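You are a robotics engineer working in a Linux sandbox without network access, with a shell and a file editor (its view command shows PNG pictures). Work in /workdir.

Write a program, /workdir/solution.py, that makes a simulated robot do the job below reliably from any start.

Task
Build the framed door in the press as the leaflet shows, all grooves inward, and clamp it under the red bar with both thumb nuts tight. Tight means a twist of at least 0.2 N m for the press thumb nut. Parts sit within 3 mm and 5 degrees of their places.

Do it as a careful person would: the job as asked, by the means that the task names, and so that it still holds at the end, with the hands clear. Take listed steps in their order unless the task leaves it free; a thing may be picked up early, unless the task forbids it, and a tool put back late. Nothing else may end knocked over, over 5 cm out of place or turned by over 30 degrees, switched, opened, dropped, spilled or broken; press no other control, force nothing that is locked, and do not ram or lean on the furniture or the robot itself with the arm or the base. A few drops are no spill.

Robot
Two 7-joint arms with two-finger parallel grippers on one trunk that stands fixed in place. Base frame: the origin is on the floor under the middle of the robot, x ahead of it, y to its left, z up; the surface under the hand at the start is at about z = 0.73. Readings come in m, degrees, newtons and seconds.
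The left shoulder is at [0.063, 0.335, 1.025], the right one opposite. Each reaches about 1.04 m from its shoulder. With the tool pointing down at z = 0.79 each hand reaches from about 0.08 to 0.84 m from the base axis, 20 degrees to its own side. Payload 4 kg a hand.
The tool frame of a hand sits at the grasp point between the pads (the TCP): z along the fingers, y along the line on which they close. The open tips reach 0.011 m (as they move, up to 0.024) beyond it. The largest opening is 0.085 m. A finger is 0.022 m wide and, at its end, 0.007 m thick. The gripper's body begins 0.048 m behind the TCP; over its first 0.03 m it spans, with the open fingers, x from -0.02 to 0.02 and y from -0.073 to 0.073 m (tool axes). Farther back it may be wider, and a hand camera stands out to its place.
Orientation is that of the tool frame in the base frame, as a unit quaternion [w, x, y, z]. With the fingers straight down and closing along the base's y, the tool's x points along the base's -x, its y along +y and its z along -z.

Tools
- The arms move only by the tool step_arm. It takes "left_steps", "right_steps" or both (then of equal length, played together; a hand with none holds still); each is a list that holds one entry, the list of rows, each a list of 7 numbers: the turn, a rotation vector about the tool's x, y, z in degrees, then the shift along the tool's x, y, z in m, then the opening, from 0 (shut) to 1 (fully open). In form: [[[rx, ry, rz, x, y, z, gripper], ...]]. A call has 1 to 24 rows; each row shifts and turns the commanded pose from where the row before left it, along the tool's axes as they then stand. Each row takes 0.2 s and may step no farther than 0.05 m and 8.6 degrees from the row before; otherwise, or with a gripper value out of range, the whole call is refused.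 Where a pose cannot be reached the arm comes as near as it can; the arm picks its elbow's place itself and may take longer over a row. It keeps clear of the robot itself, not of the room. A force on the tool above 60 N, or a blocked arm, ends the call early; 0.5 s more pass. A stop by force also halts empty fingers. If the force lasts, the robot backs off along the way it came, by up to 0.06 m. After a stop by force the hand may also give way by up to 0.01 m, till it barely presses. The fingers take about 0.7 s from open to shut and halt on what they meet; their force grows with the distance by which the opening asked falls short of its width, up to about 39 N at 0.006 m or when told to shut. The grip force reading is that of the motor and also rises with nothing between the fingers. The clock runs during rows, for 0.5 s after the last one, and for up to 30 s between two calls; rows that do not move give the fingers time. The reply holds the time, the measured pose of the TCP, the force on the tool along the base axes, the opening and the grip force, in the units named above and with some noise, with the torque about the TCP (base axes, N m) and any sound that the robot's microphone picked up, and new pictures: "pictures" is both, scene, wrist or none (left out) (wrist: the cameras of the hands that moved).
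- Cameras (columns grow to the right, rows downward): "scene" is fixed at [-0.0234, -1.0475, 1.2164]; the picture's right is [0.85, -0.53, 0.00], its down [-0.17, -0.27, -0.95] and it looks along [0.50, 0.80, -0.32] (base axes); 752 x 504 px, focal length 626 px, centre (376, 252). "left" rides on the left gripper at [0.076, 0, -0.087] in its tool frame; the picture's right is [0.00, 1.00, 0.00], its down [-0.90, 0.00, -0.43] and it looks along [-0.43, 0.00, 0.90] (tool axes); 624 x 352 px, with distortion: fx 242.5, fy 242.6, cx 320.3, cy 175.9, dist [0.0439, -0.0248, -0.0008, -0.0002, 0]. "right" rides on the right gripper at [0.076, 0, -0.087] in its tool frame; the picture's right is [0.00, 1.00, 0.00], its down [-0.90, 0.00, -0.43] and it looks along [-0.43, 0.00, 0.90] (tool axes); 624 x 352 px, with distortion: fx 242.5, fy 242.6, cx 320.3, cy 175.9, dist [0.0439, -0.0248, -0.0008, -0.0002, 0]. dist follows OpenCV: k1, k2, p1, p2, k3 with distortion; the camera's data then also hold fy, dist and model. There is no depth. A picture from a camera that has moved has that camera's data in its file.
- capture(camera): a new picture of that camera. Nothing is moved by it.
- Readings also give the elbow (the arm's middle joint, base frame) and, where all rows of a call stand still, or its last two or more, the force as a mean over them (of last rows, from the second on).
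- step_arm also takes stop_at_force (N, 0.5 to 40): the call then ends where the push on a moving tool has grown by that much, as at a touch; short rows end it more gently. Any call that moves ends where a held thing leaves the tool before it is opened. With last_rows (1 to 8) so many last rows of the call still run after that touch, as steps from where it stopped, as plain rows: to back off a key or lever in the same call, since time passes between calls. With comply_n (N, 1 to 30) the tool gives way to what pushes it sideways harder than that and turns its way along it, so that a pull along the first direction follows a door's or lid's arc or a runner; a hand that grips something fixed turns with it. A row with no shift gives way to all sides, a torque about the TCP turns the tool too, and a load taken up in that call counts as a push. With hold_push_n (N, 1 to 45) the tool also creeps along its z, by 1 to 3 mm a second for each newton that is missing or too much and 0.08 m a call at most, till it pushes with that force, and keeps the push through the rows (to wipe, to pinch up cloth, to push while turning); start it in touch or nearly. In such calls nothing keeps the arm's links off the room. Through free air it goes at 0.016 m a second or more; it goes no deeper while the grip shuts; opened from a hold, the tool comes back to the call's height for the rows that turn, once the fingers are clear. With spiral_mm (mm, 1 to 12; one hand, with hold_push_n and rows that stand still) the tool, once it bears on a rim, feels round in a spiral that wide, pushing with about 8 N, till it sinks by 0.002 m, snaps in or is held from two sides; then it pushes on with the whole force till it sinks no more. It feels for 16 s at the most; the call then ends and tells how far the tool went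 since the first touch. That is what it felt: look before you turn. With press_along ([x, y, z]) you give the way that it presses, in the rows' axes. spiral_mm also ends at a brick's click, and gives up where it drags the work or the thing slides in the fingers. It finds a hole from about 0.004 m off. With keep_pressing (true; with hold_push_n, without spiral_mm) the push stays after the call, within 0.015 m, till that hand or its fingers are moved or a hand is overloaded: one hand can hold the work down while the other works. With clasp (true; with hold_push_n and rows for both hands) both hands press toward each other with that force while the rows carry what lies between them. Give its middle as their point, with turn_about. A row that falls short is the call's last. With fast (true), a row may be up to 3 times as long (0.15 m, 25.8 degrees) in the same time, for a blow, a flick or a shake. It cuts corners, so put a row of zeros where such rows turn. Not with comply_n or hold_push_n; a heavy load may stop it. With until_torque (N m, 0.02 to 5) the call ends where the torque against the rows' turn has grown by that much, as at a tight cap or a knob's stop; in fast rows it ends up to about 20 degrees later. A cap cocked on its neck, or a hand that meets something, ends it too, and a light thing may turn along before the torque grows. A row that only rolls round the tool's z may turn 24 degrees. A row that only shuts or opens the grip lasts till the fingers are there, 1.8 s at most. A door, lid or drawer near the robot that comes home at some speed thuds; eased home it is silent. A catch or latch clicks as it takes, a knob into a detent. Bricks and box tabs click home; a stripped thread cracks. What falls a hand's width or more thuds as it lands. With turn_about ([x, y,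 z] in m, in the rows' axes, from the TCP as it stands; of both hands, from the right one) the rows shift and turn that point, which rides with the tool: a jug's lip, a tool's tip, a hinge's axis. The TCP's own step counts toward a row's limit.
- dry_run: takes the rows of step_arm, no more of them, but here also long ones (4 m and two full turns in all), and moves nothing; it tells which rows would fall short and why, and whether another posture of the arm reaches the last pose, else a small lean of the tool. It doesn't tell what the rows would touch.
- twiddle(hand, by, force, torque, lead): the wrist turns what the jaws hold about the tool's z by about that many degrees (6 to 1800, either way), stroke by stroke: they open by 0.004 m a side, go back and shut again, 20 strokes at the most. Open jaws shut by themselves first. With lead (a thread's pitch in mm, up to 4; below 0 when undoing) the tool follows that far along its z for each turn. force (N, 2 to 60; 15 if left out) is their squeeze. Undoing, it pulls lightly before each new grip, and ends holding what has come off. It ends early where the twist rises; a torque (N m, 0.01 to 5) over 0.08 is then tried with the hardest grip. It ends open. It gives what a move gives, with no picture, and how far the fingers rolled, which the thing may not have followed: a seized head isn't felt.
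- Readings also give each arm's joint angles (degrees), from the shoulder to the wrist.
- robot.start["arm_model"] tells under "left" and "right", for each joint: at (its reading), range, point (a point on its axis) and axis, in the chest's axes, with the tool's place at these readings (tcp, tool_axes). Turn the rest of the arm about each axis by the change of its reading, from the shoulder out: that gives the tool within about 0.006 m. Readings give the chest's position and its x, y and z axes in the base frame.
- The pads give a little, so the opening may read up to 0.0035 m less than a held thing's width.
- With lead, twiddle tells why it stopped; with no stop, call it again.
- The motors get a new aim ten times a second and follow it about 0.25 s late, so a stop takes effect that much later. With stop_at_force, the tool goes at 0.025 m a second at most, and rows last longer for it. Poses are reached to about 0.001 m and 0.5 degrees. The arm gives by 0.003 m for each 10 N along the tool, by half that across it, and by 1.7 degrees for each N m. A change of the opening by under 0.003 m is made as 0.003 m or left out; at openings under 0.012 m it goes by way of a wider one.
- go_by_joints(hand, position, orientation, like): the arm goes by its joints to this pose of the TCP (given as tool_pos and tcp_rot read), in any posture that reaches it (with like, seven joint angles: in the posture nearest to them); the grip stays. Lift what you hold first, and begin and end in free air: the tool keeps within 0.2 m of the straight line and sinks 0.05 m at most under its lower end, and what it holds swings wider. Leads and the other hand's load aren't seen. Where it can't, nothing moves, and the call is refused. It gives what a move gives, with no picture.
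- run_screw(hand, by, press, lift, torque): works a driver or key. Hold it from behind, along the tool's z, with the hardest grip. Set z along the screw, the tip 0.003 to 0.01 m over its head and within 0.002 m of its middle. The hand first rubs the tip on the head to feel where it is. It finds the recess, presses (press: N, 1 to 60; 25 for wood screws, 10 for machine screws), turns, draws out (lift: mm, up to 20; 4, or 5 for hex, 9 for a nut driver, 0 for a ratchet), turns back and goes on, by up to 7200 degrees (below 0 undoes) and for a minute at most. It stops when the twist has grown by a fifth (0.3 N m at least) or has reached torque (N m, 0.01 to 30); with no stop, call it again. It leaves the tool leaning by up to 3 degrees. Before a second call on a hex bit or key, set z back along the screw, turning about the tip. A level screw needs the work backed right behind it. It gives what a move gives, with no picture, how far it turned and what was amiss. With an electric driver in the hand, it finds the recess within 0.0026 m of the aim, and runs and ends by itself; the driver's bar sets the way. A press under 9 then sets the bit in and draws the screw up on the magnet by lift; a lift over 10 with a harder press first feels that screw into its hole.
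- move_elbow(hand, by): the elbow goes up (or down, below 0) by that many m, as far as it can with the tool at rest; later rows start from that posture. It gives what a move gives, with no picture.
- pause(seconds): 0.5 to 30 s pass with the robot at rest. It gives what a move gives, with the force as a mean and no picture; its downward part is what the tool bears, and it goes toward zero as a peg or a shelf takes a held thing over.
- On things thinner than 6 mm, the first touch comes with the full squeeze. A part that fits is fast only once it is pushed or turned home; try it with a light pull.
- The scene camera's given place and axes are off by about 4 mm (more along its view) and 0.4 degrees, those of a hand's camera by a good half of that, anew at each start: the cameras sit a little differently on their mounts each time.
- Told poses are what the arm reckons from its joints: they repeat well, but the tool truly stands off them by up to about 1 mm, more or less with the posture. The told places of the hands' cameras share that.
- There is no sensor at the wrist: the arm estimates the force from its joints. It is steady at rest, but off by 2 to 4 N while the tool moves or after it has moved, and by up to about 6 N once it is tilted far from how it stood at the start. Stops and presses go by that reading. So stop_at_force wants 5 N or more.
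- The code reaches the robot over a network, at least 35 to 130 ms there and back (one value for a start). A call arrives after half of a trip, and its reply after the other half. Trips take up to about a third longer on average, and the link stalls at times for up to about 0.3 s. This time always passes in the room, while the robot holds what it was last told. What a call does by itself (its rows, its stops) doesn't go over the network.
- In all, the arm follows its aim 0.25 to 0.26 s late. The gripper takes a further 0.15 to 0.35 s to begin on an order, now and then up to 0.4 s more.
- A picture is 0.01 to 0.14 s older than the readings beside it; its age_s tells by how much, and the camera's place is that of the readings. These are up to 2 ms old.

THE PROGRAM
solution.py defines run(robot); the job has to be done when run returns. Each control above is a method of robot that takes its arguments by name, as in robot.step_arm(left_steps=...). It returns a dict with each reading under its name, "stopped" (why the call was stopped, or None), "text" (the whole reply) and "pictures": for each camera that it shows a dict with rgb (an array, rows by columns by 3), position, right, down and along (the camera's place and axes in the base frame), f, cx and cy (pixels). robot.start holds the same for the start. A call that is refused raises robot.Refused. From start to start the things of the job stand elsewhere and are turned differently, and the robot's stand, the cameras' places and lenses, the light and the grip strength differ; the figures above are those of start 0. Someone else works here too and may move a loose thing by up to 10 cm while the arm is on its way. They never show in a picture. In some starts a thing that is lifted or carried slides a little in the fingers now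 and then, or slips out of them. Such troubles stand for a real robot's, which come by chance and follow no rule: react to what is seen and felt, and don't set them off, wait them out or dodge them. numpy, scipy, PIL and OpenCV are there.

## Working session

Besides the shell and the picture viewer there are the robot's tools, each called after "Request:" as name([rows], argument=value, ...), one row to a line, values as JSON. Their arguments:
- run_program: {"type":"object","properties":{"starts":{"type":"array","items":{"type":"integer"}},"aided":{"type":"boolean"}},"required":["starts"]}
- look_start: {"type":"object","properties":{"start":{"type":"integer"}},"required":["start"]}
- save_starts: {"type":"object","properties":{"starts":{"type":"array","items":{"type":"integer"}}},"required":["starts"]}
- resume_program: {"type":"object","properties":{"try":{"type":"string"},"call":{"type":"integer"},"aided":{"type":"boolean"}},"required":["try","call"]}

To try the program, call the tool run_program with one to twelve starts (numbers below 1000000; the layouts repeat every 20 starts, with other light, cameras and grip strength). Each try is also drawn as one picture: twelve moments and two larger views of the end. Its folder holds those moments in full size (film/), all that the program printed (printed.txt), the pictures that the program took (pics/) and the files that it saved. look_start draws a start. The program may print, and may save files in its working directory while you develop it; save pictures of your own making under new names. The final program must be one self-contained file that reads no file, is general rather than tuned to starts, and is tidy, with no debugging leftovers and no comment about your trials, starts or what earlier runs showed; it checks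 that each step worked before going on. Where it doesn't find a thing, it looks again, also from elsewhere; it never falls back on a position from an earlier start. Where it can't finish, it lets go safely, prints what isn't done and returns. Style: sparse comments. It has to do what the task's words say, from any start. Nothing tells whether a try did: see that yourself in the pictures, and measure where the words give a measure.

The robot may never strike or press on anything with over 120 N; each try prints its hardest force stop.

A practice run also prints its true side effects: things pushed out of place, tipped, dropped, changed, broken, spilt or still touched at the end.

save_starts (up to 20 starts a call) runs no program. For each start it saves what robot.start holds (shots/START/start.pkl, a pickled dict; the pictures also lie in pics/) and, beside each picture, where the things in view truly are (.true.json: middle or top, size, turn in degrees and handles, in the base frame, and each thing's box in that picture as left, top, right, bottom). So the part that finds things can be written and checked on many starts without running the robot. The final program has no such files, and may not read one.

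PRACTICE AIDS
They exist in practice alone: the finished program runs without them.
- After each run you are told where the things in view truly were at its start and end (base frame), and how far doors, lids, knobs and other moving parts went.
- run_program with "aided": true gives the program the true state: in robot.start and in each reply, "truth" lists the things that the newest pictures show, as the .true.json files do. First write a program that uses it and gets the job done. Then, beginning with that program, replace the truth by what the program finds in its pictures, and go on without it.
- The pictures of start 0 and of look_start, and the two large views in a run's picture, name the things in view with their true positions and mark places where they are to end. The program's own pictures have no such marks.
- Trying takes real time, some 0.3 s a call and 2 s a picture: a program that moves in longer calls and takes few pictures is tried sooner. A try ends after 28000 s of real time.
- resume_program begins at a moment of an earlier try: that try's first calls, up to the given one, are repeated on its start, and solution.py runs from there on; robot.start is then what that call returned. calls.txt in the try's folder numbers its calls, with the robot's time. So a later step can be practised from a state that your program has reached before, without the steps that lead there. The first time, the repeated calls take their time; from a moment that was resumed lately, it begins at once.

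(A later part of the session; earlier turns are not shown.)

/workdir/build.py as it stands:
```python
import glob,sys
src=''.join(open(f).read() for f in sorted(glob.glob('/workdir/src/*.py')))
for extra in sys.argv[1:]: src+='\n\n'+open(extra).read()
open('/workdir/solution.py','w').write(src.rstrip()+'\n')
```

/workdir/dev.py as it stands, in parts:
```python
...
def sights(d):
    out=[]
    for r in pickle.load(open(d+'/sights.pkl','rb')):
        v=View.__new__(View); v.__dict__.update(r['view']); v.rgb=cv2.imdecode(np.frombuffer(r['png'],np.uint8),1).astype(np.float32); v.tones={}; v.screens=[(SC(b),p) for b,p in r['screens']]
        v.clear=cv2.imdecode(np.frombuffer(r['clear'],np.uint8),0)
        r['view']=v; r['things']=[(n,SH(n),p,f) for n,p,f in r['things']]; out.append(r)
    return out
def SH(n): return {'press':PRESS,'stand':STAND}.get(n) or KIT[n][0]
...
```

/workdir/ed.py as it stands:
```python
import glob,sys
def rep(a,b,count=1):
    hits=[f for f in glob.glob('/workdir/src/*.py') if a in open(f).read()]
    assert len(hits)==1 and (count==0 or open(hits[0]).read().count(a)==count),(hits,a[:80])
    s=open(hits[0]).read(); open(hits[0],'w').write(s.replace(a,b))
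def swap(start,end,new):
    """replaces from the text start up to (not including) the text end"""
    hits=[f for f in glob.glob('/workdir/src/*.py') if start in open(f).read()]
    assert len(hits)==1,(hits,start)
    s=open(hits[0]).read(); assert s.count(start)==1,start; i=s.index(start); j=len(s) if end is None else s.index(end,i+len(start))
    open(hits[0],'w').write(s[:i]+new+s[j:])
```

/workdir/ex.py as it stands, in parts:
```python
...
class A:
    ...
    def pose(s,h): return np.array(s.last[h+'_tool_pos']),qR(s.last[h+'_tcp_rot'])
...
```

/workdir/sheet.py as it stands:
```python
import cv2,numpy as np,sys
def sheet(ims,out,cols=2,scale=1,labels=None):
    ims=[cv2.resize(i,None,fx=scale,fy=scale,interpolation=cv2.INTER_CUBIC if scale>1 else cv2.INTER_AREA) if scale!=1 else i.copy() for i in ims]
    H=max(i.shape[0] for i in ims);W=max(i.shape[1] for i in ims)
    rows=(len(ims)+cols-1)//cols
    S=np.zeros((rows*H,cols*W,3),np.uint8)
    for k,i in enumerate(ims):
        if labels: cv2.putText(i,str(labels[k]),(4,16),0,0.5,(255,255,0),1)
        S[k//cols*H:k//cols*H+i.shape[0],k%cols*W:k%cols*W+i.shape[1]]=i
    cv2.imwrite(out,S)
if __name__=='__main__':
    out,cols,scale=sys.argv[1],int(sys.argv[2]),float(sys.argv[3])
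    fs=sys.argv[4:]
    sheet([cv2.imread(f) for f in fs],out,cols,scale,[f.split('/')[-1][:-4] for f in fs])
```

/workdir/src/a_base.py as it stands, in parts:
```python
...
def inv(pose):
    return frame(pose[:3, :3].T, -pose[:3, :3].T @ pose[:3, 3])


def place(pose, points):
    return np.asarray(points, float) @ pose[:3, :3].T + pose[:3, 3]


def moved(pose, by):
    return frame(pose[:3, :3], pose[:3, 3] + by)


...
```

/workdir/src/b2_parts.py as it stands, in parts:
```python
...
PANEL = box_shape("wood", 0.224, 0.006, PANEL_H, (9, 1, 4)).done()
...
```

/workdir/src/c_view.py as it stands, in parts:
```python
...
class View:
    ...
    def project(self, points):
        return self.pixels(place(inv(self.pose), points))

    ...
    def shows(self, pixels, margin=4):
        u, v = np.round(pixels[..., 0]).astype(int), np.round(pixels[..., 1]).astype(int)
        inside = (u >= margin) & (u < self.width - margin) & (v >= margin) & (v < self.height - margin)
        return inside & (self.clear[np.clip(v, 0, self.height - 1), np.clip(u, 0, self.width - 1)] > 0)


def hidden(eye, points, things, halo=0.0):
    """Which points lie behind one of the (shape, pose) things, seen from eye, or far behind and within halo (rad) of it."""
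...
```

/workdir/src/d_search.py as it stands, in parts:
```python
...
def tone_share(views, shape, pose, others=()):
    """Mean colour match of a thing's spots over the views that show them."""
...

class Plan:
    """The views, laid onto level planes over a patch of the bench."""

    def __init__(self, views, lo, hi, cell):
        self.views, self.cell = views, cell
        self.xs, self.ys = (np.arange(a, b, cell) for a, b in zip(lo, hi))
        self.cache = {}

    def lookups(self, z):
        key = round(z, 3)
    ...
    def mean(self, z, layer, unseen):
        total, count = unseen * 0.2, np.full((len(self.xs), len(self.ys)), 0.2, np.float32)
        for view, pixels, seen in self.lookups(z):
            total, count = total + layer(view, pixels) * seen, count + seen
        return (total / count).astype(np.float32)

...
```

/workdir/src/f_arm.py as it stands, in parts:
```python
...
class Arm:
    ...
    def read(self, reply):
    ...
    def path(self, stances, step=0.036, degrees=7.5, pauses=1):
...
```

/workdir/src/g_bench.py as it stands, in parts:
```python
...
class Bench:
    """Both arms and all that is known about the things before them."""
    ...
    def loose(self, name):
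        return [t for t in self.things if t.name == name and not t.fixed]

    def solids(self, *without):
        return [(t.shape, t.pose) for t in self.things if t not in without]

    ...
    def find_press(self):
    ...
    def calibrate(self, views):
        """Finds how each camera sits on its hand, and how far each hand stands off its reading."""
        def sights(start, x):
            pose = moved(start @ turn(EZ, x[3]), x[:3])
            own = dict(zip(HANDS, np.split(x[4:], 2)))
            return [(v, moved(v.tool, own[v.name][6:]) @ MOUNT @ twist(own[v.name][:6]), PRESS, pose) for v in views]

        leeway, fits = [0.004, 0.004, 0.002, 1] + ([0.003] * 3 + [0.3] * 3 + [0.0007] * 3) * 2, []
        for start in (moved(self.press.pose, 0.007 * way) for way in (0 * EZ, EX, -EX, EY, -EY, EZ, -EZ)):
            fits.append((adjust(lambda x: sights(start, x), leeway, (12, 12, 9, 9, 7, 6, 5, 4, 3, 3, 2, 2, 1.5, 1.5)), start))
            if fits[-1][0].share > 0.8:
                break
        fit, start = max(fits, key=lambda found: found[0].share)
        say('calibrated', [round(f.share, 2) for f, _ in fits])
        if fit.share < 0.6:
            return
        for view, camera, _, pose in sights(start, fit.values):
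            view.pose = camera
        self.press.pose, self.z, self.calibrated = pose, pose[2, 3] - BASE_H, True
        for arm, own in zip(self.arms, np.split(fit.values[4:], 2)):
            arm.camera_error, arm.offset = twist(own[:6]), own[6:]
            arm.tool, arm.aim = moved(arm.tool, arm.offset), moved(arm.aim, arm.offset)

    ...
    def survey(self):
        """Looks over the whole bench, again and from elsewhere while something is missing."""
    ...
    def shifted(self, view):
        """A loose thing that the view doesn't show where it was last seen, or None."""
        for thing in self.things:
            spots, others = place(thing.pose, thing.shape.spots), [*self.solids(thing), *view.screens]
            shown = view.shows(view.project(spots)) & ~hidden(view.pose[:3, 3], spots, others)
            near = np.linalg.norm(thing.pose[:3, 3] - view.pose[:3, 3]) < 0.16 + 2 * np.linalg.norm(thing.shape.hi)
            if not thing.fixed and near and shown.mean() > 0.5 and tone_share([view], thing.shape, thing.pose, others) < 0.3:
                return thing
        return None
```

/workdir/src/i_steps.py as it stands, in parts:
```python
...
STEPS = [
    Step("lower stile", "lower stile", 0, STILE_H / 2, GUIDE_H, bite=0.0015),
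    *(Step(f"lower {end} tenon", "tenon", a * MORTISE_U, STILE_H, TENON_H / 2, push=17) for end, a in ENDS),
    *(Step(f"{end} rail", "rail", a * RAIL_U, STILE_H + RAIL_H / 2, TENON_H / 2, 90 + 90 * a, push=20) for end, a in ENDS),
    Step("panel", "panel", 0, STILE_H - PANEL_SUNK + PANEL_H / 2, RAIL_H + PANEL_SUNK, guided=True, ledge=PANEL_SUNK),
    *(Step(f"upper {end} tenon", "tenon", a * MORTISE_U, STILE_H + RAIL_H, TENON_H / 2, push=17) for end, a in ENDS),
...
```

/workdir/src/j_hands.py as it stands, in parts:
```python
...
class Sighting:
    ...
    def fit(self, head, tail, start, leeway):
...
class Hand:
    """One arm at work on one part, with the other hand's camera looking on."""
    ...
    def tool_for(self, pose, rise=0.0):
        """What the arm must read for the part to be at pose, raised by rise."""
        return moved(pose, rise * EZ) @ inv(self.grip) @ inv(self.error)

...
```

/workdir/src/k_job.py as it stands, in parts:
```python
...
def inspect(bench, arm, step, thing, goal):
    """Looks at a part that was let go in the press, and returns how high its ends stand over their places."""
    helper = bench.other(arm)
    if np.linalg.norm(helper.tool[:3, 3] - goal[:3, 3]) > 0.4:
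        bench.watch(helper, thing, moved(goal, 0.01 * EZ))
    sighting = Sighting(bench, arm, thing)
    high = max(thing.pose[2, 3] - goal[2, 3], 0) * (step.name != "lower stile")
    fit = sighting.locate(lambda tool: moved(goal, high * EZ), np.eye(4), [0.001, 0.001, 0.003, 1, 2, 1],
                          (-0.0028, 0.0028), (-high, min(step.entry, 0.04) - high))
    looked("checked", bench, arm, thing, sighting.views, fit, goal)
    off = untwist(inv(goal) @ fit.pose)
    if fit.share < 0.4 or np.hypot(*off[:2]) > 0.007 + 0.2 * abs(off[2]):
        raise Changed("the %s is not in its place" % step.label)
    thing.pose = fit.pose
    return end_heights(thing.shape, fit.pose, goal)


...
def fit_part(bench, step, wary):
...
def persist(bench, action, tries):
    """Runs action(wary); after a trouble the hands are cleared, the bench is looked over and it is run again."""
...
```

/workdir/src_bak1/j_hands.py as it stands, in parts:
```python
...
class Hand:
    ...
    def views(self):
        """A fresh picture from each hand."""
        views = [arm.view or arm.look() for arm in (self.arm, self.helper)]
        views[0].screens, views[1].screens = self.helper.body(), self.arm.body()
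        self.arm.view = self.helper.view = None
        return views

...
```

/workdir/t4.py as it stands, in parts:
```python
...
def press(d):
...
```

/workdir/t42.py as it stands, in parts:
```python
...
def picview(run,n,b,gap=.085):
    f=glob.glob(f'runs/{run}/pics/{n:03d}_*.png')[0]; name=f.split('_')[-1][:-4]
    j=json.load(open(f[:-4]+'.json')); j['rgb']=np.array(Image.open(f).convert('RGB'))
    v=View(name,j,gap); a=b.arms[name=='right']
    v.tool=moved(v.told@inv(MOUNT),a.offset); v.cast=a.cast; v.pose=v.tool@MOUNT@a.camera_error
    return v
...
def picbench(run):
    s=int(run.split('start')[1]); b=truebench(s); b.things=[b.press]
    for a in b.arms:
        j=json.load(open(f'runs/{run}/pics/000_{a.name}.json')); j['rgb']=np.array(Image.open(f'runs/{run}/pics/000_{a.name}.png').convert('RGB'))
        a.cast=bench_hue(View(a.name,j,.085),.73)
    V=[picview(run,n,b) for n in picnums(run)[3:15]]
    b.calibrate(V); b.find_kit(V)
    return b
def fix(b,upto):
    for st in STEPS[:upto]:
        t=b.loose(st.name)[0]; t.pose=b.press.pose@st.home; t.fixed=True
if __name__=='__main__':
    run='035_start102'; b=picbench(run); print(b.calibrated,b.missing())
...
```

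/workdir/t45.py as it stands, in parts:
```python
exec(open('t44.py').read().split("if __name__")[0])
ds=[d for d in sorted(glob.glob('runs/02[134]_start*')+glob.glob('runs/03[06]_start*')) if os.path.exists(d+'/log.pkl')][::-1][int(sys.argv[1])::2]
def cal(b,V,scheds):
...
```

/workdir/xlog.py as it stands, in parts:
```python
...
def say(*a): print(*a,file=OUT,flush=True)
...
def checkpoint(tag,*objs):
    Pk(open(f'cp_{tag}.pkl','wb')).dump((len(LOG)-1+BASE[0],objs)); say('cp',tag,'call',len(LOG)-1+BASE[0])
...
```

```bash
cd /workdir && python - <<'E'
exec(open('ed.py').read())
rep('[0.004, 0.004, 0.002, 1] + (','[0.004, 0.004, 0.004, 1] + (')
E
grep -n "def sights" -A16 dev.py; cat > t47.py <<'E'
exec(open('t42.py').read().split("if __name__")[0]); import collections
def tone(v,shape,pose,others):
    spots=place(pose,shape.spots); shown=v.shows(v.project(spots))&~hidden(v.pose[:3,3],spots,[*others,*v.screens])
    return (tone_share([v],shape,pose,[*others,*v.screens]),shown.mean())
R=collections.defaultdict(list)
for d in sorted(glob.glob('runs/02[14]_start*')+glob.glob('runs/03[06]_start*')):
    if not os.path.exists(d+'/sights.pkl'): continue
    for s in sights(d):
        if s['tag']!='checked': continue
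        others=[(sh,p) for i,(n,sh,p,f) in enumerate(s['things']) if i!=s['index']]
        t,sh=tone(s['view'],SH(s['name']),s['pose'],others)
        R[s['name'],s['k']].append((round(float(t),2),round(float(sh),2),d[5:].replace('start',''),s['call']))
for k in sorted(R):
    g=sorted(x for x in R[k] if x[1]>.3); print(k,len(R[k]),len(g),g[:4],'median',g[len(g)//2][0] if g else None)
run='035_start110'; b=picbench(run); fix(b,5); p=b.loose('panel')[0]; p.pose=b.press.pose@STEPS[5].home
for n,g in ((263,.014),(264,.085)): print(n,tone(picview(run,n,b,g),PANEL,p.pose,b.solids(p)))
E
python t47.py; grep -h "checked" runs/024_*/notes.txt runs/030_*/notes.txt | python -c "
import sys,re,collections
R=collections.defaultdict(list)
for l in sys.stdin:
    m=re.match(r'\d+ checked ([a-z ]+) [lr] (\d+)/(\d+) (\d+)/(\d+)',l)
    if m: a,b,c,d=map(int,m.groups()[1:]); R[m[1]].append(round((a+c)/max(b+d,30),2))
for k,v in R.items(): print(k,len(v),sorted(v)[:8])"
```

```text
90:def sights(d):
91-    out=[]
92-    for r in pickle.load(open(d+'/sights.pkl','rb')):
93-        v=View.__new__(View); v.__dict__.update(r['view']); v.rgb=cv2.imdecode(np.frombuffer(r['png'],np.uint8),1).astype(np.float32); v.tones={}; v.screens=[(SC(b),p) for b,p in r['screens']]
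94-        v.clear=cv2.imdecode(np.frombuffer(r['clear'],np.uint8),0)
95-        r['view']=v; r['things']=[(n,SH(n),p,f) for n,p,f in r['things']]; out.append(r)
96-    return out
97-def SH(n): return {'press':PRESS,'stand':STAND}.get(n) or KIT[n][0]
98-def SC(b):
99-    s=Shape(); s.boxes=b; return s
100-def loadcp(path):
101-    class U(pickle.Unpickler):
102-        def persistent_load(s,k): return None if k in('robot','none') else globals()[k]
103-        def find_class(s,m,n): return globals()[n] if n in('Bench','Arm','Thing','Hand','Shape') else super().find_class(m,n)
104-    return U(open(path,'rb')).load()[1]
105-def mm(v): return np.round(np.array(v)*((1e3,1e3,1e3,1,1,1)*4)[:len(v)],1).tolist()
106-def say(*a): pass
('bar', 0) 35 35 [(0.84, 0.67, '024_70', 431), (0.88, 0.78, '021_53', 354), (0.96, 0.78, '030_99', 338), (0.98, 0.67, '036_110', 336)] median 1.0
('bar', 1) 35 35 [(0.94, 1.0, '024_72', 560), (0.94, 1.0, '030_96', 349), (0.99, 1.0, '024_66', 343), (1.0, 0.72, '021_45', 341)] median 1.0
('lower stile', 0) 40 40 [(1.0, 0.33, '036_102', 76), (1.0, 0.38, '036_102', 61), (1.0, 0.75, '021_48', 51), (1.0, 0.83, '021_45', 55)] median 1.0
('lower stile', 1) 40 40 [(0.9, 0.79, '036_102', 52), (1.0, 0.75, '021_45', 55), (1.0, 0.75, '021_46', 51), (1.0, 0.75, '021_47', 53)] median 1.0
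('nut', 0) 64 64 [(1.0, 1.0, '021_46', 363), (1.0, 1.0, '021_46', 409), (1.0, 1.0, '021_47', 381), (1.0, 1.0, '021_48', 377)] median 1.0
('nut', 1) 64 64 [(0.84, 1.0, '030_99', 373), (0.88, 1.0, '030_91', 417), (0.88, 1.0, '030_98', 698), (0.92, 1.0, '021_53', 470)] median 1.0
('panel', 0) 38 37 [(1.0, 0.42, '036_102', 274), (1.0, 0.89, '021_50', 232), (1.0, 0.89, '024_70', 277), (1.0, 0.92, '021_47', 208)] median 1.0
('panel', 1) 38 38 [(1.0, 1.0, '021_45', 200), (1.0, 1.0, '021_46', 197), (1.0, 1.0, '021_47', 208), (1.0, 1.0, '021_48', 214)] median 1.0
('rail', 0) 73 63 [(1.0, 0.92, '021_45', 144), (1.0, 0.92, '021_45', 169), (1.0, 0.92, '021_46', 145), (1.0, 0.92, '021_46', 168)] median 1.0
('rail', 1) 73 73 [(1.0, 0.92, '021_45', 144), (1.0, 0.92, '021_45', 169), (1.0, 0.92, '021_46', 145), (1.0, 0.92, '021_46', 168)] median 1.0
('tenon', 0) 197 196 [(0.17, 0.67, '024_71', 280), (0.25, 0.44, '021_54', 288), (0.33, 0.33, '021_53', 238), (0.33, 0.33, '021_54', 247)] median 1.0
('tenon', 1) 197 197 [(0.67, 1.0, '021_56', 297), (0.85, 1.0, '030_100', 123), (0.96, 1.0, '024_74', 373), (0.99, 1.0, '021_47', 247)] median 1.0
('upper stile', 0) 37 37 [(1.0, 0.38, '036_102', 408), (1.0, 0.71, '024_72', 533), (1.0, 0.71, '030_100', 349), (1.0, 0.75, '021_45', 315)] median 1.0
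('upper stile', 1) 37 37 [(1.0, 0.92, '021_45', 315), (1.0, 0.92, '021_46', 309), (1.0, 0.92, '021_47', 324), (1.0, 0.92, '021_48', 323)] median 1.0
263 (np.float32(1.0), np.float64(0.9722222222222222))
264 (np.float32(0.33333334), np.float64(1.0))
lower stile 24 [0.93, 0.95, 0.96, 0.96, 0.97, 0.97, 0.97, 0.97]
tenon 99 [0.65, 0.68, 0.7, 0.7, 0.72, 0.72, 0.73, 0.75]
rail 48 [0.79, 0.82, 0.82, 0.83, 0.83, 0.83, 0.85, 0.85]
panel 24 [0.71, 0.73, 0.75, 0.75, 0.75, 0.75, 0.76, 0.76]
upper stile 24 [0.91, 0.92, 0.95, 0.95, 0.95, 0.95, 0.96, 0.96]
bar 24 [0.81, 0.82, 0.84, 0.86, 0.88, 0.89, 0.89, 0.9]
nut 46 [0.83, 0.86, 0.87, 0.87, 0.88, 0.89, 0.89, 0.89]
```

```bash
cd /workdir && python - <<'E'
exec(open('ed.py').read())
rep('''class Plan:
''','''def absent(view, shape, pose, others, least):
    """Whether the view shows most of a thing's place, and less than that much of its colour there."""
    spots, others = place(pose, shape.spots), [*others, *view.screens]
    shown = view.shows(view.project(spots)) & ~hidden(view.pose[:3, 3], spots, others)
    return shown.mean() > 0.5 and tone_share([view], shape, pose, others) < least


class Plan:
''')
rep('''            spots, others = place(thing.pose, thing.shape.spots), [*self.solids(thing), *view.screens]
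            shown = view.shows(view.project(spots)) & ~hidden(view.pose[:3, 3], spots, others)
''','')
rep('''near and shown.mean() > 0.5 and tone_share([view], thing.shape, thing.pose, others) < 0.3:''','''near and absent(view, thing.shape, thing.pose, self.solids(thing), 0.3):''')
rep('''    if fit.share < 0.4 or np.hypot(*off[:2]) > 0.007 + 0.2 * abs(off[2]):
''','''    unseen = fit.share < 0.5 or absent(sighting.views[1], thing.shape, fit.pose, bench.solids(thing), 0.55)
    if unseen or np.hypot(*off[:2]) > 0.007 + 0.2 * abs(off[2]):
''')
E
cat > x10.py <<'E'
_take=Hand.take; DONE=[]
def take(s,wary=True):
    if s.shape is PANEL and not DONE:
        DONE.append(1); by=(.0245,.0255,.0235,.026,.025)[int(abs(s.goal[0,3])*1e4)%5]; say('### shallow',by)
        up=inv(s.tool_for(s.thing.pose))[:3,2]
        s.grip=moved(s.grip,-by*up); _take(s,wary); s.grip=moved(s.grip,by*up)
    else: _take(s,wary)
Hand.take=take
def _run(robot):
    bench=Bench(robot); bench.find_press(); bench.survey()
    for k in range(6):
        checkpoint(k,bench); persist(bench,lambda w:fit_part(bench,STEPS[k],w),2)
E
python build.py xlog.py x10.py
```

```text
(no output)
```

Request:
run_program(starts=[110,102,91,93,95,96], aided=true)

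```text
start 110: the program ran to its end; ended at 520 s after 278 calls; force stops 0; side effects: none; picture: runs/037_start110/film.png
truly, at the start (base frame, m): door stile middle [0.439, 0.106, 0.752], turned -90.0 degrees; door stile middle [0.493, -0.218, 0.752], turned -90.0 degrees; door rail middle [0.52, 0.285, 0.78], turned -22.0 degrees; door rail middle [0.537, 0.423, 0.78], turned 20.0 degrees; loose tenon middle [0.608, 0.341, 0.755], turned -94.0 degrees; loose tenon middle [0.604, 0.289, 0.755], turned -94.0 degrees; loose tenon middle [0.6, 0.237, 0.755], turned -94.0 degrees; loose tenon middle [0.596, 0.185, 0.755], turned -94.0 degrees; centre panel middle [0.751, -0.384, 0.793], turned -105.0 degrees; clamp bar middle [0.542, -0.084, 0.741], turned -89.0 degrees; press thumb nut middle [0.759, -0.109, 0.739], turned 11.0 degrees; press thumb nut middle [0.483, -0.414, 0.739], turned -53.0 degrees
truly, at the end (base frame, m): door stile middle [0.633, -0.079, 0.77], turned 90.0 degrees; door stile middle [0.493, -0.218, 0.752], turned -90.0 degrees; door rail middle [0.633, -0.207, 0.843], turned 91.0 degrees; door rail middle [0.633, 0.049, 0.843], turned -90.0 degrees; loose tenon middle [0.608, 0.341, 0.755], turned -94.0 degrees; loose tenon middle [0.604, 0.289, 0.755], turned -94.0 degrees; centre panel middle [0.633, -0.078, 0.842], turned 90.0 degrees; clamp bar middle [0.542, -0.084, 0.741], turned -89.0 degrees; press thumb nut middle [0.759, -0.109, 0.739], turned 11.0 degrees; press thumb nut middle [0.483, -0.414, 0.739], turned -53.0 degrees; panel holder middle [0.75, -0.384, 0.742], turned -105.0 degrees; rail holder middle [0.626, 0.261, 0.739], turned -94.0 degrees; leaflet middle [0.773, 0.317, 0.875], turned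 -91.0 degrees

start 102: the program ran to its end; ended at 722 s after 343 calls; force stops 0; side effects: none; picture: runs/037_start102/film.png
truly, at the start (base frame, m): door stile middle [0.301, 0.142, 0.752], turned -89.0 degrees; door stile middle [0.28, -0.196, 0.752], turned -90.0 degrees; door rail middle [0.348, 0.284, 0.78], turned -56.0 degrees; door rail middle [0.513, 0.34, 0.78], turned 92.0 degrees; loose tenon middle [0.414, 0.383, 0.755], turned -90.0 degrees; loose tenon middle [0.414, 0.331, 0.755], turned -90.0 degrees; loose tenon middle [0.414, 0.279, 0.755], turned -90.0 degrees; loose tenon middle [0.414, 0.227, 0.755], turned -90.0 degrees; centre panel middle [0.583, -0.35, 0.793], turned -87.0 degrees; clamp bar middle [0.361, -0.067, 0.741], turned -92.0 degrees; press thumb nut middle [0.294, -0.442, 0.739], turned -26.0 degrees; press thumb nut middle [0.45, -0.282, 0.739], turned -92.0 degrees; leaflet middle [0.622, 0.365, 0.875], turned -90.0 degrees; rail holder middle [0.438, 0.305, 0.739], turned -90.0 degrees
truly, at the end (base frame, m): door stile middle [0.483, -0.03, 0.77], turned -90.0 degrees; door stile middle [0.28, -0.196, 0.752], turned -90.0 degrees; door rail middle [0.483, -0.157, 0.843], turned 91.0 degrees; door rail middle [0.483, 0.098, 0.843], turned -89.0 degrees; loose tenon middle [0.414, 0.383, 0.755], turned -90.0 degrees; loose tenon middle [0.414, 0.279, 0.755], turned -90.0 degrees; centre panel middle [0.483, -0.03, 0.842], turned 90.0 degrees; clamp bar middle [0.361, -0.067, 0.741], turned -92.0 degrees; press thumb nut middle [0.294, -0.442, 0.739], turned -26.0 degrees; press thumb nut middle [0.45, -0.282, 0.739], turned -92.0 degrees; panel holder middle [0.583, -0.35, 0.742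], turned -87.0 degrees; rail holder middle [0.438, 0.305, 0.739], turned -90.0 degrees; leaflet middle [0.622, 0.365, 0.875], turned -90.0 degrees
the panel slipped out of the fingers

start 91: the program ran to its end; ended at 539 s after 272 calls; force stops 0; side effects: none; picture: runs/037_start91/film.png
truly, at the start (base frame, m): door stile middle [0.446, -0.021, 0.752], turned 85.0 degrees; door stile middle [0.445, -0.337, 0.752], turned -94.0 degrees; door rail middle [0.491, 0.189, 0.78], turned 67.0 degrees; door rail middle [0.654, 0.302, 0.78], turned -98.0 degrees; loose tenon middle [0.569, 0.219, 0.755], turned -90.0 degrees; loose tenon middle [0.57, 0.167, 0.755], turned -90.0 degrees; loose tenon middle [0.57, 0.115, 0.755], turned -90.0 degrees; loose tenon middle [0.57, 0.063, 0.755], turned -90.0 degrees; centre panel middle [0.716, -0.537, 0.793], turned -52.0 degrees; clamp bar middle [0.526, -0.256, 0.741], turned -84.0 degrees; press thumb nut middle [0.538, -0.581, 0.739], turned 70.0 degrees; press thumb nut middle [0.612, -0.617, 0.739], turned -177.0 degrees
truly, at the end (base frame, m): door stile middle [0.633, -0.18, 0.77], turned -90.0 degrees; door stile middle [0.445, -0.337, 0.752], turned -94.0 degrees; door rail middle [0.633, -0.308, 0.843], turned 90.0 degrees; door rail middle [0.633, -0.053, 0.843], turned -90.0 degrees; loose tenon middle [0.569, 0.219, 0.755], turned -90.0 degrees; loose tenon middle [0.57, 0.115, 0.755], turned -90.0 degrees; centre panel middle [0.633, -0.181, 0.842], turned 90.0 degrees; clamp bar middle [0.526, -0.256, 0.741], turned -84.0 degrees; press thumb nut middle [0.538, -0.581, 0.739], turned 70.0 degrees; press thumb nut middle [0.612, -0.617, 0.739], turned -177.0 degrees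; leaflet middle [0.769, 0.155, 0.875], turned -88.0 degrees; rail holder middle [0.594, 0.141, 0.739], turned -90.0 degrees; panel holder middle [0.716, -0.537, 0.742], turned -52.0 degrees
the panel slipped out of the fingers

start 93: the program ran to its end; ended at 1116 s after 472 calls; force stops 0; side effects: none; picture: runs/037_start93/film.png
truly, at the start (base frame, m): door stile middle [0.423, 0.095, 0.752], turned -90.0 degrees; door stile middle [0.395, -0.24, 0.752], turned -85.0 degrees; door rail middle [0.477, 0.267, 0.78], turned -156.0 degrees; door rail middle [0.431, 0.376, 0.78], turned 158.0 degrees; loose tenon middle [0.547, 0.353, 0.755], turned -103.0 degrees; loose tenon middle [0.536, 0.303, 0.755], turned -103.0 degrees; loose tenon middle [0.525, 0.252, 0.755], turned -103.0 degrees; loose tenon middle [0.513, 0.201, 0.755], turned -103.0 degrees; centre panel middle [0.552, -0.45, 0.793], turned -88.0 degrees; clamp bar middle [0.498, -0.085, 0.741], turned -91.0 degrees; press thumb nut middle [0.476, -0.342, 0.739], turned 3.0 degrees; press thumb nut middle [0.733, -0.386, 0.739], turned -59.0 degrees; leaflet middle [0.713, 0.301, 0.875], turned -89.0 degrees; rail holder middle [0.554, 0.272, 0.739], turned -103.0 degrees
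truly, at the end (base frame, m): door stile middle [0.583, -0.08, 0.77], turned -90.0 degrees; door stile middle [0.395, -0.24, 0.752], turned -85.0 degrees; door rail middle [0.584, -0.207, 0.843], turned 90.0 degrees; door rail middle [0.584, 0.048, 0.843], turned -90.0 degrees; loose tenon middle [0.547, 0.353, 0.755], turned -103.0 degrees; loose tenon middle [0.525, 0.252, 0.755], turned -103.0 degrees; centre panel middle [0.559, -0.599, 0.733], turned -131.0 degrees; clamp bar middle [0.498, -0.085, 0.741], turned -91.0 degrees; press thumb nut middle [0.476, -0.342, 0.739], turned 3.0 degrees; press thumb nut middle [0.733, -0.386, 0.739], turned -59.0 degrees; leaflet middle [0.713, 0.301, 0.875], turned -89.0 degrees; rail holder middle [0.554, 0.272, 0.739], turned -103.0 degrees; panel holder middle [0.509, -0.448, 0.742], turned -113.0 degrees
the panel slipped out of the fingers
no hand can bring the panel
FAILED

start 95: the program ran to its end; ended at 508 s after 257 calls; force stops 0; side effects: none; picture: runs/037_start95/film.png
truly, at the start (base frame, m): door stile middle [0.283, 0.201, 0.752], turned 98.0 degrees; door stile middle [0.308, -0.255, 0.752], turned -90.0 degrees; door rail middle [0.364, 0.351, 0.78], turned 64.0 degrees; door rail middle [0.359, 0.225, 0.78], turned -53.0 degrees; loose tenon middle [0.429, 0.367, 0.755], turned -90.0 degrees; loose tenon middle [0.429, 0.315, 0.755], turned -90.0 degrees; loose tenon middle [0.428, 0.263, 0.755], turned -90.0 degrees; loose tenon middle [0.428, 0.211, 0.755], turned -90.0 degrees; centre panel middle [0.412, -0.44, 0.793], turned -67.0 degrees; clamp bar middle [0.357, -0.045, 0.741], turned -93.0 degrees; press thumb nut middle [0.268, -0.301, 0.739], turned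 75.0 degrees; press thumb nut middle [0.587, -0.249, 0.739], turned -10.0 degrees; leaflet middle [0.622, 0.286, 0.875], turned -89.0 degrees; rail holder middle [0.453, 0.289, 0.739], turned -90.0 degrees
truly, at the end (base frame, m): door stile middle [0.483, -0.08, 0.77], turned 90.0 degrees; door stile middle [0.308, -0.255, 0.752], turned -90.0 degrees; door rail middle [0.482, 0.047, 0.843], turned -91.0 degrees; door rail middle [0.483, -0.207, 0.843], turned 91.0 degrees; loose tenon middle [0.429, 0.367, 0.755], turned -90.0 degrees; loose tenon middle [0.428, 0.211, 0.755], turned -90.0 degrees; centre panel middle [0.482, -0.081, 0.842], turned -90.0 degrees; clamp bar middle [0.357, -0.045, 0.741], turned -93.0 degrees; press thumb nut middle [0.268, -0.301, 0.739], turned 75.0 degrees; press thumb nut middle [0.587, -0.249, 0.739], turned -10.0 degrees; leaflet middle [0.622, 0.286, 0.875], turned -89.0 degrees; panel holder middle [0.411, -0.44, 0.742], turned -66.0 degrees; rail holder middle [0.453, 0.289, 0.739], turned -90.0 degrees
the fingers missed the panel

start 96: the program ran to its end; ended at 423 s after 229 calls; force stops 0; side effects: none; picture: runs/037_start96/film.png
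truly, at the start (base frame, m): door stile middle [0.311, 0.161, 0.752], turned -90.0 degrees; door stile middle [0.299, -0.202, 0.752], turned -93.0 degrees; door rail middle [0.323, 0.468, 0.78], turned 83.0 degrees; door rail middle [0.432, 0.478, 0.78], turned -130.0 degrees; loose tenon middle [0.388, 0.378, 0.755], turned -90.0 degrees; loose tenon middle [0.389, 0.326, 0.755], turned -90.0 degrees; loose tenon middle [0.389, 0.274, 0.755], turned -90.0 degrees; loose tenon middle [0.389, 0.222, 0.755], turned -90.0 degrees; centre panel middle [0.537, -0.371, 0.793], turned -88.0 degrees; clamp bar middle [0.368, -0.05, 0.741], turned -94.0 degrees; press thumb nut middle [0.349, -0.281, 0.739], turned 103.0 degrees; press thumb nut middle [0.363, -0.451, 0.739], turned -67.0 degrees; leaflet middle [0.608, 0.355, 0.875], turned -85.0 degrees; rail holder middle [0.413, 0.3, 0.739], turned -90.0 degrees
truly, at the end (base frame, m): door stile middle [0.483, -0.029, 0.77], turned -90.0 degrees; door stile middle [0.299, -0.202, 0.752], turned -93.0 degrees; door rail middle [0.482, 0.099, 0.843], turned -90.0 degrees; door rail middle [0.483, -0.157, 0.843], turned 91.0 degrees; loose tenon middle [0.388, 0.378, 0.755], turned -90.0 degrees; loose tenon middle [0.389, 0.326, 0.755], turned -90.0 degrees; centre panel middle [0.482, -0.028, 0.842], turned -90.0 degrees; clamp bar middle [0.368, -0.05, 0.741], turned -94.0 degrees; press thumb nut middle [0.349, -0.281, 0.739], turned 103.0 degrees; press thumb nut middle [0.363, -0.451, 0.739], turned -67.0 degrees; rail holder middle [0.413, 0.3, 0.739], turned -90.0 degrees; panel holder middle [0.537, -0.371, 0.742], turned -88.0 degrees; leaflet middle [0.608, 0.355, 0.875], turned -85.0 degrees
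```

```bash
cd /workdir; for s in 110 102 91 93 95 96; do echo "--- $s"; grep calibrated runs/037_start$s/notes.txt; sed -n '/== panel/,$p' runs/037_start$s/notes.txt | grep -v "sweep\|^     \[\|way" | head -24 | cut -c1-150; done
```

```text
--- 110
calibrated [np.float64(0.89)]
== panel right [90.  3.]
### shallow 0.0245
196 hover panel r d[0.5 0.2 0 0 0 -0.5] 49/68
199 shut panel r gap5.9 F[1.0 0 3.0] 
   wide [1.4, 0.0, 23.8, 0.0, 0.0, 0.0] 0.42 0.82 0.146 0.343
207 measure panel r 33/36 117/147 v[0.3 0.2 -0.4 0 -0.2 -0.1]
210 measure panel r 30/38 126/139 v[-0.2 0.1 0.4 0 0.1 0.1]
215 lower panel r off[-1.0 0.7 -11.5 0.3 -0.2 0] gap5.9 F[1.0 0 0] row 24
223 take_up panel r off[-1.0 -25.3 -11.5 0.3 -0.2 0] gap5.9 F[0 0 1.0] 
   wide [0.0, 0.0, 0.0, 0.0, -0.6, 0.0] 0.81 0.81 0.343 0.342
227 measure panel r 17/32 118/134 v[0 -0.9 -0.1 0.1 -0.4 0.3]
   wide [1.4, 0.0, 1.4, 0.0, -0.6, 0.0] 0.77 0.78 0.382 0.381
235 measure panel r 21/31 136/172 v[0.6 -0.5 0.2 0 -0.4 -0.2]
242 measure panel r 30/32 143/156 v[-0.5 0 -0.2 -0.2 -0.7 -0.3]
   wide [0.0, 0.0, 0.0, 0.0, 1.9, 0.0] 0.86 0.86 0.331 0.331
250 measure panel r 25/30 135/156 v[-0.5 0 0.3 0 1.8 0]
   wide [0.0, 0.0, 0.0, 0.0, 0.0, 0.0] 0.79 0.79 0.349 0.349
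253 measure panel r 23/30 138/173 v[-1.2 0 -0.4 0.1 0.7 0]
   wide [0.0, 0.0, -1.4, 0.0, 1.3, 0.0] 0.86 0.86 0.289 0.289
261 measure panel r 27/32 132/152 v[0.1 0 -0.1 -0.1 1.7 0]
   wide [0.0, 0.0, 0.0, 0.0, 0.6, 0.0] 0.83 0.82 0.306 0.306
264 measure panel r 31/32 130/162 v[-0.4 0.1 -0.5 0 0.3 0]
   wide [0.0, 0.0, 0.0, 0.0, 0.6, 0.0] 0.86 0.87 0.295 0.296
272 measure panel r 30/31 120/143 v[0.8 0 -0.5 -0.1 -0.3 0]
--- 102
calibrated [np.float64(0.87)]
== panel right [90.  3.]
### shallow 0.026
179 hover panel r d[0.3 0.7 0 0 0 0.4] 58/70
182 shut panel r gap5.6 F[-1.0 1.0 0] 
   wide [1.4, 0.0, 25.2, 0.0, 0.0, 0.0] 0.52 0.73 0.127 0.284
189 measure panel r 35/43 128/180 v[-0.6 -0.6 1.5 -0.1 0.1 -0.1]
   wide [0.0, 0.0, -1.4, 0.0, 0.0, 0.0] 0.73 0.73 0.339 0.34
192 measure panel r 25/43 138/180 v[-0.1 -0.1 -0.4 -0.1 0 -0.1]
197 lower panel r off[1.4 -1.1 -13.0 -0.2 0.1 -0.2] gap5.6 F[-1.0 0 1.0] row 24
204 take_up panel r off[1.4 24.9 -13.0 -0.2 0.1 -0.2] gap6.0 F[0 0 3.0] 
   wide [0.0, 0.0, 0.0, 0.0, 0.0, 0.0] 0.78 0.78 0.332 0.332
208 measure panel r 37/39 133/179 v[0.3 -0.4 0.1 0 0 0.2]
213 lower panel r off[2.5 0.2 -13.7 0.1 -0.3 0.1] gap6.0 F[0 -1.0 2.0] row 24
220 take_up panel r off[2.5 26.2 -13.7 0.1 -0.3 0.1] gap6.0 F[0 0 2.0] 
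   wide [-1.4, 0.0, 0.0, 0.0, 0.0, 0.0] 0.8 0.8 0.264 0.263
228 measure panel r 22/40 149/173 v[-2.2 -0.3 0.2 -0.1 -0.6 0.4]
233 lower panel r off[0.2 0.8 -14.0 0 -0.3 0.1] gap6.0 F[-1.0 0 1.0] row 24
240 take_up panel r off[0.2 26.8 -14.0 0 -0.3 0.1] gap6.0 F[0 1.0 1.0] 
   wide [0.0, 0.0, -1.4, 0.0, -1.3, 0.0] 0.79 0.79 0.24 0.24
244 measure panel r 16/34 148/173 v[-1.3 -0.1 -1.5 0 -1.5 0.3]
   wide [5.6, 0.0, -1.4, 0.0, 0.0, 0.0] 0.85 0.73 0.219 0.221
247 measure panel r 23/39 158/174 v[1.0 -0.8 -0.7 -0.1 0.2 -0.2]
TROUBLE 252 the panel slipped out of the fingers
   stray panel (array([ 0.504, -0.055,  0.799]), array([ 0.01, -0.45,  0.89]), np.float64(0.67), np.int64(353), np.float32(0.8))
--- 91
calibrated [np.float64(0.9)]
== panel right [-90.   3.]
### shallow 0.026
183 hover panel r d[-0.7 0.4 0 0 0 0.5] 60/70
186 shut panel r gap5.7 F[0 0 0] 
   wide [1.4, 0.0, 26.6, 0.0, 1.3, 0.0] 0.5 0.64 0.176 0.336
194 measure panel r 29/40 109/177 v[0.8 0.5 -1.1 -0.1 -1.0 -0.1]
   wide [0.0, 0.0, 0.0, 0.0, 0.0, 0.0] 0.75 0.75 0.4 0.4
197 measure panel r 32/40 128/172 v[-0.2 0 -0.1 -0.1 0.1 0]
203 lower panel r off[0.9 4.5 -37.7 0.8 0 -0.1] gap5.3 F[0 0 0] row 9 
TROUBLE 212 the panel slipped out of the fingers
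   unwind right [ 19.  30.  21.  49. -11. 103. -92.]
   stray panel (array([ 0.606, -0.182,  0.802]), array([ 0.  , -0.27,  0.96]), np.float64(0.89), np.int64(1260), np.float32(1.0))
245 survey missing []
== panel right [90.  3.]
248 hover panel r d[0.5 -0.1 0 0 0 0.1] 63/67
251 shut panel r gap6.1 F[-2.0 0 -1.0] 
258 measure panel r 28/30 155/163 v[0.3 -0.1 -0.4 -0.1 0.1 0.1]
   wide [0.0, 0.0, 0.0, 0.0, 0.0, 0.0] 0.82 0.82 0.341 0.341
266 measure panel r 27/31 141/173 v[0.2 0.1 -0.2 -0.1 -0.1 -0.1]
268 lower panel r off[1.1 0.5 0.9 0.2 0 0.1] gap6.1 F[0 3.0 5.0] 
   wide [0.0, 0.0, -0.9, 0.0, 0.0, 0.0] 0.81 0.8 0.295 0.295
272 checked panel r 48/68 71/79 v[1.9 0.9 -2.0 -0.2 -0.6 -0.7]
--- 93
calibrated [np.float64(0.9)]
== panel right [-90.   3.]
### shallow 0.025
188 hover panel r d[0.1 0.9 0 0 0 0.1] 45/68
191 shut panel r gap5.8 F[0 2.0 1.0] 
TROUBLE 194 the panel slipped out of the fingers
   stray panel (array([ 0.62 , -0.392,  0.752]), array([-0.05,  0.97,  0.23]), np.float64(0.9), np.int64(918), np.float32(0.99))
223 survey missing []
== drag panel right [-0.024 -0.279  0.   ] [   0.63   -0.39    0.78 -141.05    7.  ]
    [0. 1. 2.] stopped in row 12 (right hand): the force on the tool changed by as much as was asked; the commanded pose now lies on the row's line, a
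    [2. 2. 9.]
    [-1.  2. -0.] None [-26.1, -282.0, -10.2]
   stray panel (array([ 0.616, -0.57 ,  0.733]), array([ 0.  ,  1.  , -0.01]), np.float64(0.9), np.int64(676), np.float32(1.0))
262 survey missing []
== drag panel right [-0.039 -0.046  0.   ] [ 0.61 -0.58  0.76 56.44  7.  ]
    [-1.  1.  1.] stopped in row 12 (right hand): the force on the tool changed by as much as was asked; the commanded pose now lies on the row's line
    [-3.  1. 10.]
    [-0.  3.  9.] None [-36.1, -46.5, 0.0]
   stray panel (array([ 0.581, -0.617,  0.733]), array([-0.  ,  1.  ,  0.01]), np.float64(0.91), np.int64(682), np.float32(1.0))
296 survey missing []
== drag panel right [-0.025  0.017  0.   ] [   0.58   -0.61    0.76 -123.67    7.  ]
    [ 0.  1. -1.] stopped in row 12 (right hand): the force on the tool changed by as much as was asked; the commanded pose now lies on the row's line
    [-1.  1. 10.]
    [ 3. -2.  9.] None [-20.5, 14.1, 0.0]
   stray panel (array([ 0.558, -0.601,  0.733]), array([ 0.  , -1.  ,  0.01]), np.float64(0.94), np.int64(678), np.float32(1.0))
--- 95
calibrated [np.float64(0.87)]
== panel right [90.  3.]
### shallow 0.0255
194 hover panel r d[-0.6 0.4 0 0 0 -0.3] 43/70
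197 shut panel r gap0 F[0 -1.0 5.0] 
TROUBLE 198 the fingers missed the panel
   stray panel (array([ 0.415, -0.438,  0.792]), array([-0.01, -0.07,  1.  ]), np.float64(0.82), np.int64(554), np.float32(1.0))
226 survey missing []
== panel right [90.  3.]
   unwind right [-168.  -18. -116.   75.  -16.   97.  139.]
232 hover panel r d[0.9 -0.5 0 0 0 0.7] 56/68
235 shut panel r gap6.1 F[0 -1.0 3.0] 
   wide [1.4, 0.0, 1.4, 0.0, -0.6, 0.0] 0.82 0.83 0.344 0.343
243 measure panel r 28/28 133/168 v[1.7 -0.2 0.8 -0.1 -1.2 0]
   wide [0.0, 0.0, 0.0, 0.0, 0.0, 0.0] 0.68 0.68 0.329 0.329
251 measure panel r 27/30 99/154 v[-0.3 0.1 1.6 0 0.6 0]
253 lower panel r off[-0.2 -0.6 -0.4 -0.2 0.2 -0.1] gap6.1 F[0 1.0 4.0] 
   wide [-2.8, 0.0, 0.0, 0.0, -0.6, 0.0] 0.71 0.7 0.328 0.348
257 checked panel r 37/68 69/81 v[-0.8 -0.6 0 0.9 0.5 0.7]
--- 96
calibrated [np.float64(0.88)]
== panel right [90.  3.]
### shallow 0.0255
184 hover panel r d[0.2 0.9 0 0 0 0.5] 55/70
187 shut panel r gap5.9 F[-1.0 2.0 0] 
   wide [1.4, 0.0, 25.2, 0.0, 0.6, 0.0] 0.42 0.71 0.162 0.311
194 measure panel r 27/38 128/181 v[-0.2 -0.4 1.4 -0.1 0 0.2]
   wide [1.4, 0.0, -1.4, 0.0, -0.6, 0.0] 0.73 0.73 0.345 0.345
197 measure panel r 34/38 125/180 v[0.3 0.2 -0.2 -0.1 -0.2 0.2]
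202 lower panel r off[0.5 0.2 -13.0 -0.1 0.2 -0.2] gap5.5 F[0 2.0 0] row 24
211 take_up panel r off[0.5 26.2 -13.0 -0.1 0.2 -0.2] gap5.9 F[-1.0 2.0 0] 
   wide [1.4, 0.0, -1.4, 0.0, 0.0, 0.0] 0.76 0.76 0.34 0.341
215 measure panel r 27/28 115/160 v[1.5 -0.1 -0.9 -0.1 -0.5 -0.3]
   wide [0.0, 0.0, -1.4, 0.0, 0.0, 0.0] 0.83 0.83 0.351 0.351
223 measure panel r 20/28 132/156 v[-0.8 0.3 -0.1 -0.1 0.6 0.1]
225 lower panel r off[0.7 0 -0.4 -0.1 -0.1 -0.1] gap5.9 F[-1.0 -2.0 6.0] 
   wide [2.8, 0.0, 0.0, 0.0, 0.6, 0.0] 0.85 0.79 0.305 0.299
229 checked panel r 53/68 73/80 v[0.6 0.5 -0.4 -1.1 -0.3 0.3]
```

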